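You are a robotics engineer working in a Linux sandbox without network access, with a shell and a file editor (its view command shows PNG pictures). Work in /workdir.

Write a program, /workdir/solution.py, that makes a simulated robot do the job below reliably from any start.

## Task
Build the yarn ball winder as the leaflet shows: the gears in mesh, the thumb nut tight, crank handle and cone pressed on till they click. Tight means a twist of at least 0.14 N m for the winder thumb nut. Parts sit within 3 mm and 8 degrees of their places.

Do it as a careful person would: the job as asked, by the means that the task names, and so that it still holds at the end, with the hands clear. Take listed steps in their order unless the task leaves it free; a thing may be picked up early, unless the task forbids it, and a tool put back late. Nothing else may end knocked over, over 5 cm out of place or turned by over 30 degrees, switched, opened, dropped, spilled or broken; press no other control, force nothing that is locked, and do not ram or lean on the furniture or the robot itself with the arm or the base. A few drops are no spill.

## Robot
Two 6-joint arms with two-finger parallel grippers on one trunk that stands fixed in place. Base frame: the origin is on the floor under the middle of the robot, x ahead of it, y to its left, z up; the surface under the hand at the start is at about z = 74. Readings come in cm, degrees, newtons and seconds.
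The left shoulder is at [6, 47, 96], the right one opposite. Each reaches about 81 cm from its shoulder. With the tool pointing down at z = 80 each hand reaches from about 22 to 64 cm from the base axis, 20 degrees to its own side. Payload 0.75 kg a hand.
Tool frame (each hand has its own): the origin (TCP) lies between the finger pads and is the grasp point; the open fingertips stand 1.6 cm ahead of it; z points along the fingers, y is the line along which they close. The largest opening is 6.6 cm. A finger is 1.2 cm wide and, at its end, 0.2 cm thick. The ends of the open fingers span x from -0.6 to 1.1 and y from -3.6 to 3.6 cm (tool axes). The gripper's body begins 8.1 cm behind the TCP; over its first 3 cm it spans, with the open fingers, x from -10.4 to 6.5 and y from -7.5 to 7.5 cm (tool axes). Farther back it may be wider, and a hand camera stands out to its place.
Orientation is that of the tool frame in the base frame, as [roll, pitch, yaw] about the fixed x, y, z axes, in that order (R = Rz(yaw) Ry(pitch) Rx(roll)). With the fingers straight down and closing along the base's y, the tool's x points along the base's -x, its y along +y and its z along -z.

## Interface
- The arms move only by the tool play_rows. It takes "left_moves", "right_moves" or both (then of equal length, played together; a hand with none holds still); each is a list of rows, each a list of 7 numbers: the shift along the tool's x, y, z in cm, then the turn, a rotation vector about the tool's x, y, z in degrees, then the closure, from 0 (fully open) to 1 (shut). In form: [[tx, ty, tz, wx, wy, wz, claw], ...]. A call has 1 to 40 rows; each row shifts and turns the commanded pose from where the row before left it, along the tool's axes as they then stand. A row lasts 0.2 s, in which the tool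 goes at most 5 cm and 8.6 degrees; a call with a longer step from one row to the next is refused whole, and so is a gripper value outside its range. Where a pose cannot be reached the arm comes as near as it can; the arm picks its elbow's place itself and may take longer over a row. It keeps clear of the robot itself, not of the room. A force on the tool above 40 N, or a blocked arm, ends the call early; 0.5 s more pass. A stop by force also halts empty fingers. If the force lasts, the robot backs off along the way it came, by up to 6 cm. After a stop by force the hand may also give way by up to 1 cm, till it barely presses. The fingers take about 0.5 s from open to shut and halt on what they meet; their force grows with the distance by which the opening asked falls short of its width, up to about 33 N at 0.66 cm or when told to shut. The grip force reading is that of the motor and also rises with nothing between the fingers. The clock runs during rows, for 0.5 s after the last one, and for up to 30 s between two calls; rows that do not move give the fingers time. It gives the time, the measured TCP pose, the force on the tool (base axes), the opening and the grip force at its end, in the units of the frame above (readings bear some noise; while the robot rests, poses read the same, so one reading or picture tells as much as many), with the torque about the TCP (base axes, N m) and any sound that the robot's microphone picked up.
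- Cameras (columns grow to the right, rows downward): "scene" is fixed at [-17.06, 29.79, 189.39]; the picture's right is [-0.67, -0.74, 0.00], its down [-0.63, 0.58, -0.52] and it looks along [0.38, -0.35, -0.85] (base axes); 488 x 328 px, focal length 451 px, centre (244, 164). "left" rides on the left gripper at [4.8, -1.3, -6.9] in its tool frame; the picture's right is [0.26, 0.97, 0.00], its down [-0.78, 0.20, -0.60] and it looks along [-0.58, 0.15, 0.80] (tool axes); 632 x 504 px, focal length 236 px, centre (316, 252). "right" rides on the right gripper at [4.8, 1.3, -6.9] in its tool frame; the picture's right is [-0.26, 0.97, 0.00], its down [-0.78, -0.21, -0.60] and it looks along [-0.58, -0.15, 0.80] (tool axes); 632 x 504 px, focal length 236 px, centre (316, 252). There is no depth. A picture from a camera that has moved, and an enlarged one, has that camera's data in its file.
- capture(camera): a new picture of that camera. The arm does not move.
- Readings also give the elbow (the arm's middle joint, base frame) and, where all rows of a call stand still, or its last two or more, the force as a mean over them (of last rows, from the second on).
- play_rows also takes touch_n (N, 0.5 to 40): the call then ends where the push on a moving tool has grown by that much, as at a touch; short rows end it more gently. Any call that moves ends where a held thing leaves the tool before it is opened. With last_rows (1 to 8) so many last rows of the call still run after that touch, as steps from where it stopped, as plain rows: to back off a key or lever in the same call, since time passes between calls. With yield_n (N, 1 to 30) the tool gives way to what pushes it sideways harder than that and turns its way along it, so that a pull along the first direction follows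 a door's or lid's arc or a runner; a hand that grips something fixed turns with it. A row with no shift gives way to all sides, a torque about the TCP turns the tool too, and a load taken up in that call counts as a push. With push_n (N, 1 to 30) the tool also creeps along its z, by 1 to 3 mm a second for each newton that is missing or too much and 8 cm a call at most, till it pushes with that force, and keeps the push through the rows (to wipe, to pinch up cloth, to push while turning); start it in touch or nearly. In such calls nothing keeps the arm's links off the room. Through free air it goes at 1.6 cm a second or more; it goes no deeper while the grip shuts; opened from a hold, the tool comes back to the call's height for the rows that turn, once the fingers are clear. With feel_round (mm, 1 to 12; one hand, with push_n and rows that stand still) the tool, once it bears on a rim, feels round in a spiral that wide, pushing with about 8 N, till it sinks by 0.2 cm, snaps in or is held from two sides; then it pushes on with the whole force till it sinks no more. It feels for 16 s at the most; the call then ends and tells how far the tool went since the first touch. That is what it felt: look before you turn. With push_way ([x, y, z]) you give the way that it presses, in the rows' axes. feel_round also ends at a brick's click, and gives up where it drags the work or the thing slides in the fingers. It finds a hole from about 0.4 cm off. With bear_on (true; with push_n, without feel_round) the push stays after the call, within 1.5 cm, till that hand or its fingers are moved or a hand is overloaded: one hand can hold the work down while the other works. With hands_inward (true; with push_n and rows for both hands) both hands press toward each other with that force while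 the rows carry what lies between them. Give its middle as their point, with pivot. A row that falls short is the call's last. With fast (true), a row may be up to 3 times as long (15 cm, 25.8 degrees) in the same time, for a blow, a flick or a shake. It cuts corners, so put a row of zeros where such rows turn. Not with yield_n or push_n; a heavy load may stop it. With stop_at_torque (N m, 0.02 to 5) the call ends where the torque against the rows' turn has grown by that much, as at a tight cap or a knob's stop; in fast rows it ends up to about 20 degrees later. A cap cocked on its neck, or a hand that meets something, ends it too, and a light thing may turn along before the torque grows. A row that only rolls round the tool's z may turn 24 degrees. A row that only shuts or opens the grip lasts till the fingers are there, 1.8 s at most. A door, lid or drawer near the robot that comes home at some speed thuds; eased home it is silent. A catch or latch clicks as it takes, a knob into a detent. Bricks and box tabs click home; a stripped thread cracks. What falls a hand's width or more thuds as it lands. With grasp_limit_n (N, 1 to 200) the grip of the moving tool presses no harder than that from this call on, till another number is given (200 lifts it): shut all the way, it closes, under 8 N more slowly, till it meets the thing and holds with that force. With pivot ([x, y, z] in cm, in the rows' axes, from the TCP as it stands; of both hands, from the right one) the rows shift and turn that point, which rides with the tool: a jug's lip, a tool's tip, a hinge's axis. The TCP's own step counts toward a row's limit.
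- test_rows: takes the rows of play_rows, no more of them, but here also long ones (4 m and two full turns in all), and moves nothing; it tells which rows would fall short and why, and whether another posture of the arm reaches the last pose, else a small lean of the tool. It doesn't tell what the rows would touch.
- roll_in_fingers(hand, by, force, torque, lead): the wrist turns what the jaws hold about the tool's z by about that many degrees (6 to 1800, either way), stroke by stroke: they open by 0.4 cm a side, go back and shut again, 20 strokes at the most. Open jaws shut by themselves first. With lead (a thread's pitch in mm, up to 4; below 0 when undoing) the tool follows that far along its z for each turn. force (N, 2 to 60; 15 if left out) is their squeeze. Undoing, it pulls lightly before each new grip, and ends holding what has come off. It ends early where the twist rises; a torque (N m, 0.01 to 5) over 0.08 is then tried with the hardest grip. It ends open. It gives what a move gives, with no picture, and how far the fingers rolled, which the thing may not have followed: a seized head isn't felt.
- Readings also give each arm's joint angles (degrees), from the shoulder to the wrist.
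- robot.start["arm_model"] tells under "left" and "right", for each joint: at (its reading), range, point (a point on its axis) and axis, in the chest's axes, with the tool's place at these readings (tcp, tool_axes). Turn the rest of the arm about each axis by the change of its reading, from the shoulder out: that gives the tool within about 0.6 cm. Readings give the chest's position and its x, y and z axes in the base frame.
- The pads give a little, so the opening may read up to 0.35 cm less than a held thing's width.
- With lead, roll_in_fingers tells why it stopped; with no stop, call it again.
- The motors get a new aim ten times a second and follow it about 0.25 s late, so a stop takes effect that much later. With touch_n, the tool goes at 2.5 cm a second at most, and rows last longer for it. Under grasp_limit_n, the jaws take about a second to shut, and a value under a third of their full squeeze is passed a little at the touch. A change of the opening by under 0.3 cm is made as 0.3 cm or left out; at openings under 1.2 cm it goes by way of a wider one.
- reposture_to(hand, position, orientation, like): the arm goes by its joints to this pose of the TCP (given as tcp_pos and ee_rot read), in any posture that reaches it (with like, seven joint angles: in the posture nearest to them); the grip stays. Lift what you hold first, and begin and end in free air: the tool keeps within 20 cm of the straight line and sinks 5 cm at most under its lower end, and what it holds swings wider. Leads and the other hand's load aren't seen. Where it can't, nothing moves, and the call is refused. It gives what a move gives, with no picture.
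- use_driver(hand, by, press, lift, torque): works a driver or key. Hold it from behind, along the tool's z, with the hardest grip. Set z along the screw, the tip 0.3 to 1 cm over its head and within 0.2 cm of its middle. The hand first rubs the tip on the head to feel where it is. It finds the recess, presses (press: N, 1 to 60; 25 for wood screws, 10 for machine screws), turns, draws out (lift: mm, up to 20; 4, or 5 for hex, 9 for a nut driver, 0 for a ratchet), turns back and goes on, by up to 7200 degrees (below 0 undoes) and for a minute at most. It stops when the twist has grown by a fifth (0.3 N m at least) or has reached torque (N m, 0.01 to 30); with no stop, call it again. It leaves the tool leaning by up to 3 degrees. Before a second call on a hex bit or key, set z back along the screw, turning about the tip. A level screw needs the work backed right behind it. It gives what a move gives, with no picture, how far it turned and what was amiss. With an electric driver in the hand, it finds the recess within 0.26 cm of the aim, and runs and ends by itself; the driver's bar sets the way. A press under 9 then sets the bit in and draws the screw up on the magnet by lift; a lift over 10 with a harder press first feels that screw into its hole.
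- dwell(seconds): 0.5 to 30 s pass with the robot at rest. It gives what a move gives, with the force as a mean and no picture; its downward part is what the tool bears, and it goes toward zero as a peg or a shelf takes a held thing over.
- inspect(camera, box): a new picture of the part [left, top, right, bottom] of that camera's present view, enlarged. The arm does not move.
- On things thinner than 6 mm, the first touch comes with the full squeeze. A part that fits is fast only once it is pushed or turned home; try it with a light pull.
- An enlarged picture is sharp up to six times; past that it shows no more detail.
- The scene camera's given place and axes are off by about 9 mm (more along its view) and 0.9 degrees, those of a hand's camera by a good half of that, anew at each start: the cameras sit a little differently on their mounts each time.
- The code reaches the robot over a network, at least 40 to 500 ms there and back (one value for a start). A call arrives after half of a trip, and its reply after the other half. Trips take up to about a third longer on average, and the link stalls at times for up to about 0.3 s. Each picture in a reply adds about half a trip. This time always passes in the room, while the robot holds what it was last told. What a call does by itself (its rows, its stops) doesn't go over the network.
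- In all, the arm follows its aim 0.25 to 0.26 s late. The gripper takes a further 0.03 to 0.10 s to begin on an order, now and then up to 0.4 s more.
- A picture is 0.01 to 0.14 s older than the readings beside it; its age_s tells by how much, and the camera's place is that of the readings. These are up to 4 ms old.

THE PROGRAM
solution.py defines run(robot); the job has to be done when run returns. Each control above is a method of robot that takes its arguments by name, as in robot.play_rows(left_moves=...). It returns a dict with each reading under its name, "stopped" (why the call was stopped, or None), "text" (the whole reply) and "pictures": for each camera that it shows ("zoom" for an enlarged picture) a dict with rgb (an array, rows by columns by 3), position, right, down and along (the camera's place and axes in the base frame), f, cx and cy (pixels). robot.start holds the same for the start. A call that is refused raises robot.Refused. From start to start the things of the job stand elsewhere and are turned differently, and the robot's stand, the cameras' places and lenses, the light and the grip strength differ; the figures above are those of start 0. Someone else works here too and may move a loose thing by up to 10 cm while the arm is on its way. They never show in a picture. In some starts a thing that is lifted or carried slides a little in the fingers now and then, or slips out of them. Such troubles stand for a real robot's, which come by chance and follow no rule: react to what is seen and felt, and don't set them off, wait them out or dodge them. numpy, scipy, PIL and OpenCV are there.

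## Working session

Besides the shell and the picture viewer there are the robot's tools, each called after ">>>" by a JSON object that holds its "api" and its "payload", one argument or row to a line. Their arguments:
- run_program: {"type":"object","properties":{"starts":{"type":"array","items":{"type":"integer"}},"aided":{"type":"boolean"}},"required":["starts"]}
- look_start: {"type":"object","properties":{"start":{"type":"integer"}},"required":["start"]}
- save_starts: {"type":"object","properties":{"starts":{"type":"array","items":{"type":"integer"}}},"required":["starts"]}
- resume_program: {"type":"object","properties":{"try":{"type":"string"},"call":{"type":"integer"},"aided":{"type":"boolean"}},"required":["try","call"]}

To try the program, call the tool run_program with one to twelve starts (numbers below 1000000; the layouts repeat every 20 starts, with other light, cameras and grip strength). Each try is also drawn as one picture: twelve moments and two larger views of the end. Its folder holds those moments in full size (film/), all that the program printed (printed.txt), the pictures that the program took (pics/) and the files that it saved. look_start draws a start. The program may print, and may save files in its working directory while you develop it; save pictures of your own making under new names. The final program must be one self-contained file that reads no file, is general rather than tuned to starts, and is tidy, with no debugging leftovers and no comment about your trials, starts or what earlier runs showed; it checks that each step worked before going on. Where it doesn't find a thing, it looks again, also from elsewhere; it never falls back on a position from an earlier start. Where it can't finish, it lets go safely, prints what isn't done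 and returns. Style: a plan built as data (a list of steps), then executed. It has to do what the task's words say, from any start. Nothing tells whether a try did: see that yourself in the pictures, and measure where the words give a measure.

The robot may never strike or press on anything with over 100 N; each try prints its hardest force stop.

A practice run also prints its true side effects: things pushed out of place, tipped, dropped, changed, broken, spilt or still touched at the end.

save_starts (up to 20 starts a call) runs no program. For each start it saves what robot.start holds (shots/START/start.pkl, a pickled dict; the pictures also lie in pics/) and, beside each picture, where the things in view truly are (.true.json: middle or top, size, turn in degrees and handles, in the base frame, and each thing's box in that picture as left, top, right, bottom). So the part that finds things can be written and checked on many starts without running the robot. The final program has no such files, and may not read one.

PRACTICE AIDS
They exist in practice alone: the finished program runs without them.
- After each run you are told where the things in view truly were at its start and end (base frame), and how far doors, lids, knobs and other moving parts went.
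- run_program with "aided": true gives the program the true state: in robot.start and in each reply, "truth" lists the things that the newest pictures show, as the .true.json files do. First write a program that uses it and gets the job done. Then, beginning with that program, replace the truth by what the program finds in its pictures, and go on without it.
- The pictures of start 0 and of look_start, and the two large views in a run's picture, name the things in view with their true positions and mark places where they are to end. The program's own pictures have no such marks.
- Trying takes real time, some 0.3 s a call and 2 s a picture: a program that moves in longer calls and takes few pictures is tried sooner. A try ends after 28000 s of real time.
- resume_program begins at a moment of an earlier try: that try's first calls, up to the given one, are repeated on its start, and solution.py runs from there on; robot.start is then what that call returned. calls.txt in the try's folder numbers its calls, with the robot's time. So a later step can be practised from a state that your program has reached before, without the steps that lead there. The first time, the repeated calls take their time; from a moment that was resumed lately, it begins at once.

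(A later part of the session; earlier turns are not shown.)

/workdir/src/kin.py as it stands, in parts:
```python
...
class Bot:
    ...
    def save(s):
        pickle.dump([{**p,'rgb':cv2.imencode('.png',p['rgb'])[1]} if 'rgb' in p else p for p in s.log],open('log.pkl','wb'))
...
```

>>> {"api": "run_program", "payload": {
  "starts": [102,103,105,106,107,108,109]
}}

```text
start 102: the program ran to its end; ended at 950 s after 459 calls; force stops 0; side effects: none; picture: runs/042_start102/film.png
truly, at the start (base frame, cm): brass spacer middle [46.3, -21.6, 74.5], turned 99.0 degrees; brass spacer middle [28.0, -49.5, 74.5], turned -143.0 degrees; large gear middle [56.0, -39.2, 75.7], turned 60.0 degrees; small gear middle [29.9, 15.0, 76.0], turned 74.0 degrees; yarn guide middle [44.8, 8.0, 80.0], turned -89.0 degrees; winder thumb nut middle [28.1, -30.6, 74.6], turned -112.0 degrees; crank handle middle [19.4, -2.6, 74.9], turned -119.0 degrees; winding cone middle [39.6, -46.0, 76.6], turned 99.0 degrees; parts holder middle [44.9, 5.0, 75.6], turned -89.0 degrees; leaflet middle [64.8, -4.5, 87.3], turned -76.0 degrees; safety pin box middle [42.5, 24.0, 74.8], turned -97.0 degrees; teal mailer right inner wall middle [32.8, 32.7, 74.1], turned to 0.0 degrees (shut 90.0, open 0.0); teal mailer right wall top middle [32.8, 36.4, 74.1], turned to 0.0 degrees (shut 90.0, open 0.0)
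truly, at the end (base frame, cm): brass spacer middle [38.2, -14.5, 76.5], turned 119.0 degrees; large gear middle [38.2, -23.7, 78.7], turned 22.0 degrees; small gear middle [38.2, -14.5, 79.0], turned -50.0 degrees; yarn guide middle [38.2, -6.3, 80.2], turned -91.0 degrees; winder thumb nut middle [38.2, -23.7, 80.6], turned -126.0 degrees; crank handle middle [42.2, -22.0, 80.7], turned -76.0 degrees; winding cone middle [38.2, -14.5, 83.8], turned 134.0 degrees; teal mailer right inner wall middle [32.8, 32.7, 74.1], turned to 0.0 degrees (shut 90.0, open 0.0); teal mailer right wall top middle [32.8, 36.4, 74.1], turned to 0.0 degrees (shut 90.0, open 0.0); teal mailer right outer wall middle [32.8, 40.2, 74.1], turned to 0.0 degrees (shut 90.0, open 0.0); safety pin box middle [42.5, 24.0, 74.8], turned -97.0 degrees; teal mailer right back ear middle [42.5, 41.1, 74.1], turned to 0.0 degrees (shut 90.0, open 0.0); teal mailer middle [32.8, 54.0, 74.1], turned -90.0 degrees; teal mailer back wall middle [42.6, 54.0, 74.1], turned to -0.0 degrees (shut 90.0, open 0.0); teal mailer right lid wing middle [52.4, 42.2, 74.1], turned to 0.0 degrees (shut 90.0, open 0.0); parts holder middle [44.6, 5.5, 75.6], turned -86.0 degrees
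truly, parts that move: teal mailer right inner wall turns from 90 (shut) to 0 (open) degrees: 0 at the start, 0 to 0 on the way, 0 at the end; teal mailer right wall top turns from 90 (shut) to 0 (open) degrees: 0 at the start, 0 to 0 on the way, 0 at the end; teal mailer right outer wall turns from 90 (shut) to 0 (open) degrees: 0 at the start, 0 to 0 on the way, 0 at the end; teal mailer right back ear turns from 90 (shut) to 0 (open) degrees: 0 at the start, 0 to 0 on the way, 0 at the end; teal mailer back wall turns from 90 (shut) to 0 (open) degrees: -0 at the start, -0 to -0 on the way, -0 at the end; teal mailer right lid wing turns from 90 (shut) to 0 (open) degrees: 0 at the start, 0 to 0 on the way, 0 at the end; teal mailer right front ear turns from 90 (shut) to 0 (open) degrees: -0 at the start, -0 to -0 on the way, -0 at the end
spacer on the plain axle: the spacer is not where it was
The winder is built.

start 103: the program ran to its end; ended at 1026 s after 527 calls; force stops 0; side effects: none; picture: runs/042_start103/film.png
truly, at the start (base frame, cm): brass spacer middle [60.2, -27.2, 74.5], turned -73.0 degrees; brass spacer middle [59.8, -17.7, 74.5], turned 68.0 degrees; large gear middle [47.0, -38.7, 75.7], turned 89.0 degrees; small gear middle [58.7, -9.3, 76.0], turned -46.0 degrees; yarn guide middle [42.7, 13.6, 80.0], turned -88.0 degrees; winder thumb nut middle [29.9, -33.0, 74.6], turned -117.0 degrees; crank handle middle [54.2, 1.9, 74.9], turned 175.0 degrees; winding cone middle [35.6, -12.6, 76.6], turned -30.0 degrees; parts holder middle [42.8, 10.6, 75.6], turned -88.0 degrees; safety pin box middle [52.5, 29.0, 74.8], turned -97.0 degrees; leaflet middle [74.9, -16.7, 87.3], turned -90.0 degrees; teal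 mailer right inner wall middle [42.8, 37.7, 74.1], turned to 0.0 degrees (shut 90.0, open 0.0); teal mailer right wall top middle [42.8, 41.4, 74.1], turned to 0.0 degrees (shut 90.0, open 0.0)
truly, at the end (base frame, cm): large gear middle [48.2, -18.7, 78.7], turned 151.0 degrees; small gear middle [48.2, -9.5, 79.0], turned 15.0 degrees; yarn guide middle [48.2, -1.3, 80.2], turned -90.0 degrees; crank handle middle [44.4, -16.6, 80.7], turned -44.0 degrees; winding cone middle [48.2, -9.5, 83.8], turned -70.0 degrees; teal mailer right front ear middle [33.1, 46.1, 74.1], turned to -0.0 degrees (shut 90.0, open 0.0); teal mailer right inner wall middle [42.8, 37.7, 74.1], turned to 0.0 degrees (shut 90.0, open 0.0); teal mailer right wall top middle [42.8, 41.4, 74.1], turned to 0.0 degrees (shut 90.0, open 0.0); teal mailer right outer wall middle [42.8, 45.2, 74.1], turned to 0.0 degrees (shut 90.0, open 0.0); safety pin box middle [52.5, 29.0, 74.8], turned -97.0 degrees; teal mailer front wall middle [33.0, 59.0, 74.1], turned to 0.0 degrees (shut 90.0, open 0.0); parts holder middle [42.6, 10.7, 75.6], turned -86.0 degrees; teal mailer middle [42.8, 59.0, 74.1], turned -90.0 degrees
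truly, parts that move: teal mailer right inner wall turns from 90 (shut) to 0 (open) degrees: 0 at the start, 0 to 0 on the way, 0 at the end; teal mailer right wall top turns from 90 (shut) to 0 (open) degrees: 0 at the start, 0 to 0 on the way, 0 at the end; teal mailer right front ear turns from 90 (shut) to 0 (open) degrees: -0 at the start, -0 to -0 on the way, -0 at the end; teal mailer right outer wall turns from 90 (shut) to 0 (open) degrees: 0 at the start, 0 to 0 on the way, 0 at the end; teal mailer front wall turns from 90 (shut) to 0 (open) degrees: 0 at the start, 0 to 0 on the way, 0 at the end; teal mailer right lid wing turns from 90 (shut) to 0 (open) degrees: 0 at the start, 0 to 0 on the way, 0 at the end
The winder is built.

start 105: the program ran to its end; ended at 997 s after 530 calls; force stops 0; side effects: none; picture: runs/042_start105/film.png
truly, at the start (base frame, cm): brass spacer middle [60.8, 8.7, 74.5], turned -8.0 degrees; brass spacer middle [44.7, -12.3, 74.5], turned 142.0 degrees; large gear middle [55.4, -37.4, 75.7], turned -36.0 degrees; small gear middle [68.0, -9.3, 76.0], turned 18.0 degrees; yarn guide middle [48.8, 13.2, 80.0], turned -80.0 degrees; winder thumb nut middle [40.3, 0.3, 74.6], turned 43.0 degrees; crank handle middle [44.3, -16.5, 74.9], turned 150.0 degrees; winding cone middle [37.9, -29.6, 76.6], turned -128.0 degrees; parts holder middle [49.3, 10.3, 75.6], turned -80.0 degrees; safety pin box middle [57.5, 29.0, 74.8], turned -97.0 degrees; teal mailer right inner wall middle [47.8, 37.7, 74.1], turned to 0.0 degrees (shut 90.0, open 0.0); teal mailer right wall top middle [47.8, 41.4, 74.1], turned to 0.0 degrees (shut 90.0, open 0.0)
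truly, at the end (base frame, cm): brass spacer middle [53.2, -18.7, 76.5], turned -30.0 degrees; brass spacer middle [53.2, -9.5, 76.5], turned 96.0 degrees; large gear middle [53.2, -18.7, 78.7], turned -3.0 degrees; small gear middle [53.2, -9.5, 79.0], turned -70.0 degrees; yarn guide middle [53.2, -1.3, 80.2], turned -90.0 degrees; winder thumb nut middle [53.2, -18.7, 80.6], turned 21.0 degrees; crank handle middle [57.6, -19.0, 80.7], turned -54.0 degrees; winding cone middle [53.2, -9.5, 83.8], turned 42.0 degrees; teal mailer right front ear middle [38.1, 46.1, 74.1], turned to -0.0 degrees (shut 90.0, open 0.0); teal mailer right inner wall middle [47.8, 37.7, 74.1], turned to 0.0 degrees (shut 90.0, open 0.0); teal mailer right wall top middle [47.8, 41.4, 74.1], turned to 0.0 degrees (shut 90.0, open 0.0); teal mailer right outer wall middle [47.8, 45.2, 74.1], turned to 0.0 degrees (shut 90.0, open 0.0); teal mailer front wall middle [38.0, 59.0, 74.1], turned to 0.0 degrees (shut 90.0, open 0.0); safety pin box middle [57.5, 29.0, 74.8], turned -97.0 degrees; parts holder middle [49.2, 10.3, 75.6], turned -79.0 degrees
truly, parts that move: teal mailer right inner wall turns from 90 (shut) to 0 (open) degrees: 0 at the start, 0 to 0 on the way, 0 at the end; teal mailer right wall top turns from 90 (shut) to 0 (open) degrees: 0 at the start, 0 to 0 on the way, 0 at the end; teal mailer right front ear turns from 90 (shut) to 0 (open) degrees: -0 at the start, -0 to -0 on the way, -0 at the end; teal mailer right outer wall turns from 90 (shut) to 0 (open) degrees: 0 at the start, 0 to 0 on the way, 0 at the end; teal mailer front wall turns from 90 (shut) to 0 (open) degrees: 0 at the start, 0 to 0 on the way, 0 at the end; teal mailer right back ear turns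 from 90 (shut) to 0 (open) degrees: 0 at the start, 0 to 0 on the way, 0 at the end; teal mailer right lid wing turns from 90 (shut) to 0 (open) degrees: 0 at the start, 0 to 0 on the way, 0 at the end
crank handle pressed on to the large gear's pin: the crank handle is not where it was
The winder is built.

start 106: the program ran to its end; ended at 1081 s after 545 calls; force stops 0; side effects: none; picture: runs/042_start106/film.png
truly, at the start (base frame, cm): brass spacer middle [31.0, -32.4, 74.5], turned -143.0 degrees; brass spacer middle [39.3, 19.5, 74.5], turned 138.0 degrees; large gear middle [52.8, -33.2, 75.7], turned -21.0 degrees; small gear middle [35.5, 6.0, 76.0], turned 47.0 degrees; yarn guide middle [50.5, 12.3, 80.0], turned -87.0 degrees; winder thumb nut middle [51.7, -3.5, 74.6], turned 12.0 degrees; crank handle middle [34.7, -11.6, 74.9], turned -153.0 degrees; winding cone middle [32.7, -42.6, 76.6], turned -56.0 degrees; parts holder middle [50.6, 9.3, 75.6], turned -87.0 degrees; safety pin box middle [47.5, 29.0, 74.8], turned -97.0 degrees; leaflet middle [73.2, -13.0, 87.3], turned -90.0 degrees; teal mailer right inner wall middle [37.8, 37.7, 74.1], turned to 0.0 degrees (shut 90.0, open 0.0)
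truly, at the end (base frame, cm): brass spacer middle [43.2, -18.7, 76.5], turned 64.0 degrees; large gear middle [43.2, -18.7, 78.7], turned 16.0 degrees; small gear middle [43.2, -9.5, 79.0], turned 15.0 degrees; yarn guide middle [43.2, -1.3, 80.2], turned -92.0 degrees; winder thumb nut middle [43.2, -18.7, 80.6], turned 52.0 degrees; crank handle middle [47.4, -17.5, 80.7], turned -139.0 degrees; winding cone middle [43.2, -9.5, 83.8], turned -16.0 degrees; teal mailer right inner wall middle [37.8, 37.7, 74.1], turned to 0.0 degrees (shut 90.0, open 0.0); teal mailer right front ear middle [28.1, 46.1, 74.1], turned to -0.0 degrees (shut 90.0, open 0.0); teal mailer right wall top middle [37.8, 41.4, 74.1], turned to 0.0 degrees (shut 90.0, open 0.0); teal mailer right outer wall middle [37.8, 45.2, 74.1], turned to 0.0 degrees (shut 90.0, open 0.0); safety pin box middle [47.5, 29.0, 74.8], turned -97.0 degrees; teal mailer right back ear middle [47.5, 46.1, 74.1], turned to 0.0 degrees (shut 90.0, open 0.0); teal mailer front wall middle [28.0, 59.0, 74.1], turned to 0.0 degrees (shut 90.0, open 0.0); teal mailer middle [37.8, 59.0, 74.1], turned -90.0 degrees
truly, parts that move: teal mailer right inner wall turns from 90 (shut) to 0 (open) degrees: 0 at the start, 0 to 0 on the way, 0 at the end; teal mailer right front ear turns from 90 (shut) to 0 (open) degrees: -0 at the start, -0 to -0 on the way, -0 at the end; teal mailer right wall top turns from 90 (shut) to 0 (open) degrees: 0 at the start, 0 to 0 on the way, 0 at the end; teal mailer right outer wall turns from 90 (shut) to 0 (open) degrees: 0 at the start, 0 to 0 on the way, 0 at the end; teal mailer right back ear turns from 90 (shut) to 0 (open) degrees: 0 at the start, 0 to 0 on the way, 0 at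 the end; teal mailer front wall turns from 90 (shut) to 0 (open) degrees: 0 at the start, 0 to 0 on the way, 0 at the end; teal mailer right lid wing turns from 90 (shut) to 0 (open) degrees: 0 at the start, 0 to 0 on the way, 0 at the end
large gear on the threaded axle: the large gear is not where it was
large gear on the threaded axle: the right arm stopped in row 1 (right hand): the held thing left the tool; the commanded pose is now the measured one
large gear on the threaded axle: the large gear does not sit on the winder as it should
The winder is built.

start 107: the program ran to its end; ended at 1084 s after 499 calls; force stops 0; side effects: none; picture: runs/042_start107/film.png
truly, at the start (base frame, cm): brass spacer middle [31.4, -1.6, 74.5], turned 156.0 degrees; brass spacer middle [42.2, 3.4, 74.5], turned -109.0 degrees; large gear middle [62.7, -33.3, 75.7], turned -92.0 degrees; small gear middle [41.7, 11.6, 76.0], turned 119.0 degrees; yarn guide middle [58.7, 15.3, 80.0], turned -79.0 degrees; winder thumb nut middle [47.9, -37.3, 74.6], turned 25.0 degrees; crank handle middle [58.5, -0.9, 74.9], turned -168.0 degrees; winding cone middle [45.2, -30.0, 76.6], turned -130.0 degrees; parts holder middle [59.3, 12.3, 75.6], turned -79.0 degrees; safety pin box middle [52.5, 29.0, 74.8], turned -97.0 degrees; teal mailer right inner wall middle [42.8, 37.7, 74.1], turned to 0.0 degrees (shut 90.0, open 0.0); teal mailer right wall top middle [42.8, 41.4, 74.1], turned to 0.0 degrees (shut 90.0, open 0.0); teal mailer right outer wall middle [42.8, 45.2, 74.1], turned to 0.0 degrees (shut 90.0, open 0.0); teal mailer right front ear middle [33.1, 46.1, 74.1], turned to -0.0 degrees (shut 90.0, open 0.0)
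truly, at the end (base frame, cm): brass spacer middle [48.2, -9.5, 76.5], turned 141.0 degrees; brass spacer middle [48.2, -18.7, 76.5], turned -90.0 degrees; large gear middle [48.2, -18.7, 78.7], turned -68.0 degrees; small gear middle [48.2, -9.5, 79.0], turned 79.0 degrees; yarn guide middle [48.2, -1.3, 80.2], turned -91.0 degrees; winder thumb nut middle [48.2, -18.7, 80.6], turned 34.0 degrees; crank handle middle [49.8, -22.8, 80.7], turned 151.0 degrees; winding cone middle [48.2, -9.5, 83.8], turned -177.0 degrees; teal mailer right front ear middle [33.1, 46.1, 74.1], turned to -0.0 degrees (shut 90.0, open 0.0); teal mailer right inner wall middle [42.8, 37.7, 74.1], turned to 0.0 degrees (shut 90.0, open 0.0); teal mailer right wall top middle [42.8, 41.4, 74.1], turned to 0.0 degrees (shut 90.0, open 0.0); teal mailer right outer wall middle [42.8, 45.2, 74.1], turned to 0.0 degrees (shut 90.0, open 0.0); safety pin box middle [52.5, 29.0, 74.8], turned -97.0 degrees; teal mailer front wall middle [33.0, 59.0, 74.1], turned to 0.0 degrees (shut 90.0, open 0.0); teal mailer right back ear middle [52.5, 46.1, 74.1], turned to 0.0 degrees (shut 90.0, open 0.0); teal mailer middle [42.8, 59.0, 74.1], turned -90.0 degrees
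truly, parts that move: teal mailer right inner wall turns from 90 (shut) to 0 (open) degrees: 0 at the start, 0 to 0 on the way, 0 at the end; teal mailer right wall top turns from 90 (shut) to 0 (open) degrees: 0 at the start, 0 to 0 on the way, 0 at the end; teal mailer right outer wall turns from 90 (shut) to 0 (open) degrees: 0 at the start, 0 to 0 on the way, 0 at the end; teal mailer right front ear turns from 90 (shut) to 0 (open) degrees: -0 at the start, -0 to -0 on the way, -0 at the end; teal mailer front wall turns from 90 (shut) to 0 (open) degrees: 0 at the start, 0 to 0 on the way, 0 at the end; teal mailer right back ear turns from 90 (shut) to 0 (open) degrees: 0 at the start, 0 to 0 on the way, 0 at the end; teal mailer right lid wing turns from 90 (shut) to 0 (open) degrees: 0 at the start, 0 to 0 on the way, 0 at the end
small gear on the plain axle, in mesh: the small gear is not where it was
crank handle pressed on to the large gear's pin: the crank handle is not where it was
The winder is built.

start 108: the program ran to its end; ended at 940 s after 502 calls; force stops 0; side effects: none; picture: runs/042_start108/film.png
truly, at the start (base frame, cm): brass spacer middle [28.2, -26.9, 74.5], turned 57.0 degrees; brass spacer middle [27.6, 6.3, 74.5], turned -172.0 degrees; large gear middle [54.9, -32.5, 75.7], turned -5.0 degrees; small gear middle [39.3, 2.5, 76.0], turned 67.0 degrees; yarn guide middle [54.0, 1.8, 80.0], turned -77.0 degrees; winder thumb nut middle [34.2, -23.7, 74.6], turned 176.0 degrees; crank handle middle [54.2, 18.0, 74.9], turned -5.0 degrees; winding cone middle [30.5, -48.0, 76.6], turned -105.0 degrees; safety pin box middle [47.5, 24.0, 74.8], turned -97.0 degrees; parts holder middle [54.7, -1.2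, 75.6], turned -77.0 degrees; teal mailer right inner wall middle [37.8, 32.7, 74.1], turned to 0.0 degrees (shut 90.0, open 0.0); teal mailer right wall top middle [37.8, 36.4, 74.1], turned to 0.0 degrees (shut 90.0, open 0.0); teal mailer right outer wall middle [37.8, 40.2, 74.1], turned to 0.0 degrees (shut 90.0, open 0.0); teal mailer right front ear middle [28.1, 41.1, 74.1], turned to -0.0 degrees (shut 90.0, open 0.0)
truly, at the end (base frame, cm): brass spacer middle [43.2, -23.7, 76.5], turned 98.0 degrees; large gear middle [43.2, -23.7, 78.7], turned 17.0 degrees; small gear middle [43.2, -14.5, 79.0], turned 64.0 degrees; yarn guide middle [43.2, -6.3, 80.2], turned -90.0 degrees; winder thumb nut middle [43.2, -23.7, 80.6], turned 155.0 degrees; crank handle middle [47.4, -22.4, 80.7], turned 1.0 degrees; winding cone middle [43.2, -14.5, 83.8], turned 157.0 degrees; teal mailer right front ear middle [28.1, 41.1, 74.1], turned to -0.0 degrees (shut 90.0, open 0.0); teal mailer right inner wall middle [37.8, 32.7, 74.1], turned to 0.0 degrees (shut 90.0, open 0.0); teal mailer right wall top middle [37.8, 36.4, 74.1], turned to 0.0 degrees (shut 90.0, open 0.0); teal mailer right outer wall middle [37.8, 40.2, 74.1], turned to 0.0 degrees (shut 90.0, open 0.0); teal mailer front wall middle [28.0, 54.0, 74.1], turned to 0.0 degrees (shut 90.0, open 0.0); safety pin box middle [47.5, 24.0, 74.8], turned -97.0 degrees; teal mailer middle [37.8, 54.0, 74.1], turned -90.0 degrees; teal mailer back wall middle [47.7, 54.0, 74.1], turned to -0.0 degrees (shut 90.0, open 0.0)
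truly, parts that move: teal mailer right inner wall turns from 90 (shut) to 0 (open) degrees: 0 at the start, 0 to 0 on the way, 0 at the end; teal mailer right wall top turns from 90 (shut) to 0 (open) degrees: 0 at the start, 0 to 0 on the way, 0 at the end; teal mailer right outer wall turns from 90 (shut) to 0 (open) degrees: 0 at the start, 0 to 0 on the way, 0 at the end; teal mailer right front ear turns from 90 (shut) to 0 (open) degrees: -0 at the start, -0 to -0 on the way, -0 at the end; teal mailer front wall turns from 90 (shut) to 0 (open) degrees: 0 at the start, 0 to 0 on the way, 0 at the end; teal mailer back wall turns from 90 (shut) to 0 (open) degrees: -0 at the start, -0 to -0 on the way, -0 at the end; teal mailer right back ear turns from 90 (shut) to 0 (open) degrees: 0 at the start, 0 to 0 on the way, 0 at the end; teal mailer right lid wing turns from 90 (shut) to 0 (open) degrees: 0 at the start, 0 to 0 on the way, 0 at the end
The winder is built.

start 109: the program ran to its end; ended at 1079 s after 519 calls; force stops 0; side effects: none; picture: runs/042_start109/film.png
truly, at the start (base frame, cm): brass spacer middle [61.6, 15.4, 74.5], turned 43.0 degrees; brass spacer middle [41.6, -5.0, 74.5], turned -46.0 degrees; large gear middle [55.9, -32.7, 75.7], turned 103.0 degrees; small gear middle [31.9, 0.0, 76.0], turned 30.0 degrees; yarn guide middle [57.7, 6.0, 80.0], turned -69.0 degrees; winder thumb nut middle [57.1, -20.0, 74.6], turned -29.0 degrees; crank handle middle [42.4, -3.5, 75.5], turned -169.0 degrees; winding cone middle [36.7, -41.5, 76.6], turned -169.0 degrees; parts holder middle [58.8, 3.2, 75.6], turned -69.0 degrees; safety pin box middle [52.5, 29.0, 74.8], turned -97.0 degrees; teal mailer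 right inner wall middle [42.8, 37.7, 74.1], turned to 0.0 degrees (shut 90.0, open 0.0); teal mailer right wall top middle [42.8, 41.4, 74.1], turned to 0.0 degrees (shut 90.0, open 0.0); teal mailer right front ear middle [33.1, 46.1, 74.1], turned to -0.0 degrees (shut 90.0, open 0.0); teal mailer right outer wall middle [42.8, 45.2, 74.1], turned to 0.0 degrees (shut 90.0, open 0.0)
truly, at the end (base frame, cm): brass spacer middle [48.2, -18.7, 76.5], turned -9.0 degrees; brass spacer middle [48.2, -9.5, 76.5], turned -15.0 degrees; large gear middle [48.2, -18.7, 78.7], turned 153.0 degrees; small gear middle [48.2, -9.5, 79.0], turned 36.0 degrees; yarn guide middle [48.2, -1.3, 80.2], turned -90.0 degrees; crank handle middle [44.3, -16.7, 80.7], turned 69.0 degrees; winding cone middle [48.2, -9.5, 83.8], turned 101.0 degrees; teal mailer right front ear middle [33.1, 46.1, 74.1], turned to -0.0 degrees (shut 90.0, open 0.0); teal mailer right inner wall middle [42.8, 37.7, 74.1], turned to 0.0 degrees (shut 90.0, open 0.0); teal mailer right wall top middle [42.8, 41.4, 74.1], turned to 0.0 degrees (shut 90.0, open 0.0); teal mailer right outer wall middle [42.8, 45.2, 74.1], turned to 0.0 degrees (shut 90.0, open 0.0); safety pin box middle [52.5, 29.0, 74.8], turned -97.0 degrees; teal mailer front wall middle [33.0, 59.0, 74.1], turned to 0.0 degrees (shut 90.0, open 0.0); teal mailer middle [42.8, 59.0, 74.1], turned -90.0 degrees
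truly, parts that move: teal mailer right inner wall turns from 90 (shut) to 0 (open) degrees: 0 at the start, 0 to 0 on the way, 0 at the end; teal mailer right wall top turns from 90 (shut) to 0 (open) degrees: 0 at the start, 0 to 0 on the way, 0 at the end; teal mailer right front ear turns from 90 (shut) to 0 (open) degrees: -0 at the start, -0 to -0 on the way, -0 at the end; teal mailer right outer wall turns from 90 (shut) to 0 (open) degrees: 0 at the start, 0 to 0 on the way, 0 at the end; teal mailer front wall turns from 90 (shut) to 0 (open) degrees: 0 at the start, 0 to 0 on the way, 0 at the end; teal mailer right lid wing turns from 90 (shut) to 0 (open) degrees: 0 at the start, 0 to 0 on the way, 0 at the end; teal mailer right back ear turns from 90 (shut) to 0 (open) degrees: 0 at the start, 0 to 0 on the way, 0 at the end
small gear on the plain axle, in mesh: the small gear is not where it was
cone pressed on to the small gear: the right arm stopped in row 7 (right hand): the held thing left the tool; the commanded pose is now the measured one
The winder is built.
```

```bash
cd /workdir && ls runs/042_start103/pics | tail -4; ls runs/042_start103/pics | wc -l; python - <<'E'
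from PIL import Image
import glob
out=Image.new('RGB',(4*400,2*320))
for r,d in enumerate(('runs/042_start103','runs/042_start109')):
    fs=sorted(f for f in glob.glob(d+'/pics/*') if not f.endswith('json'))
    for k,i in enumerate((-1,-3,-14)):
        out.paste(Image.open(fs[i]).resize((400,320)),(k*400,r*320)); print(fs[i])
    im=Image.open(sorted(glob.glob(d+'/film/*.png'))[-1]); W,H=im.size
    out.paste(im.crop((int(W*.3),int(H*.25),int(W*.3)+250,int(H*.25)+200)).resize((400,320),Image.LANCZOS),(1200,r*320))
out.save('v/m.png')
E
```

```text
573_zoom.json
573_zoom.png
574_zoom.json
574_zoom.png
388
runs/042_start103/pics/574_zoom.png
runs/042_start103/pics/568_zoom.png
runs/042_start103/pics/527_zoom.png
runs/042_start109/pics/565_zoom.png
runs/042_start109/pics/560_zoom.png
runs/042_start109/pics/533_zoom.png
```

View /workdir/v/m.png

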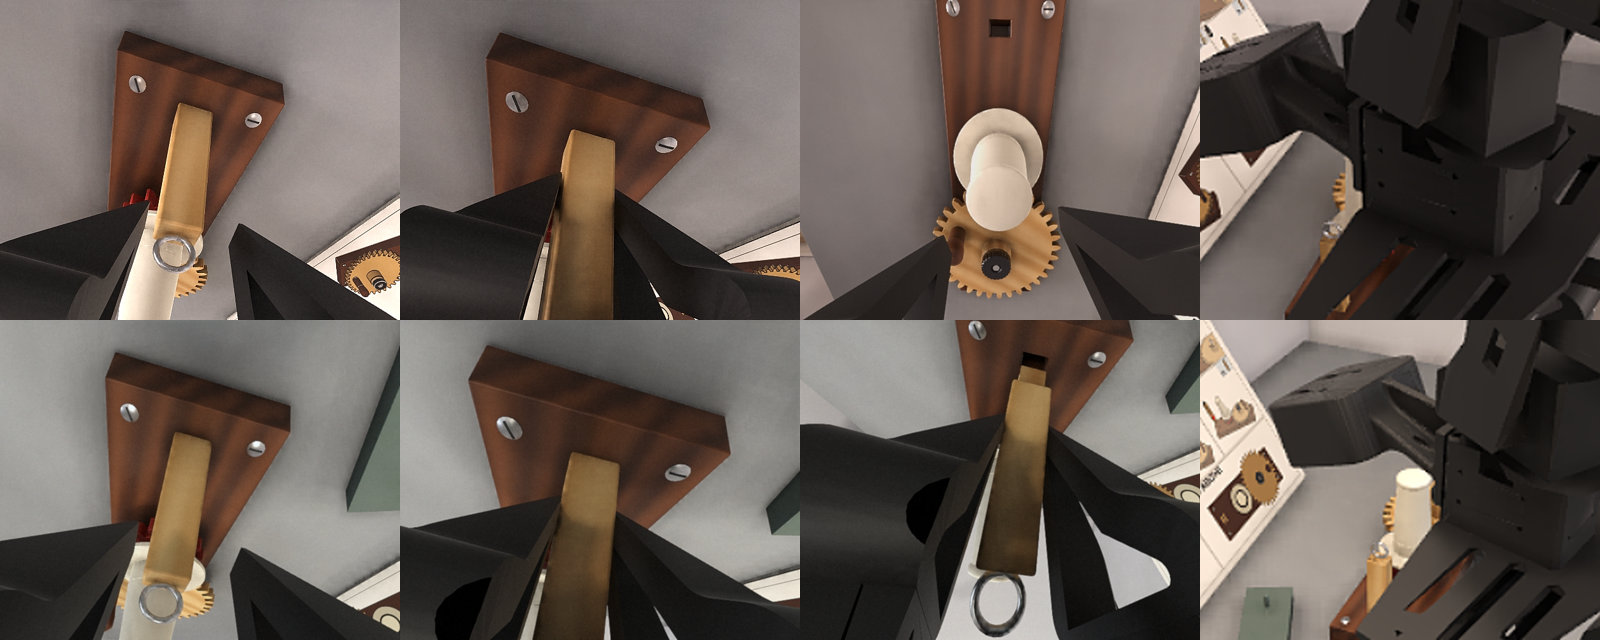

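```bash
cd /workdir && python - <<'E'
from PIL import Image
import glob
out=Image.new('RGB',(4*400,2*320))
d='runs/042_start109'
fs=sorted(f for f in glob.glob(d+'/pics/*') if not f.endswith('json'))
for k,i in enumerate((-22,-24,-26,-30,-44,-52,-58,-62)):
    out.paste(Image.open(fs[i]).resize((400,320)),(k%4*400,k//4*320)); print(fs[i])
out.save('v/m.png')
E
```

```text
runs/042_start109/pics/498_zoom.png
runs/042_start109/pics/495_zoom.png
runs/042_start109/pics/489_zoom.png
runs/042_start109/pics/480_zoom.png
runs/042_start109/pics/420_zoom.png
runs/042_start109/pics/396_zoom.png
runs/042_start109/pics/371_zoom.png
runs/042_start109/pics/354_zoom.png
```

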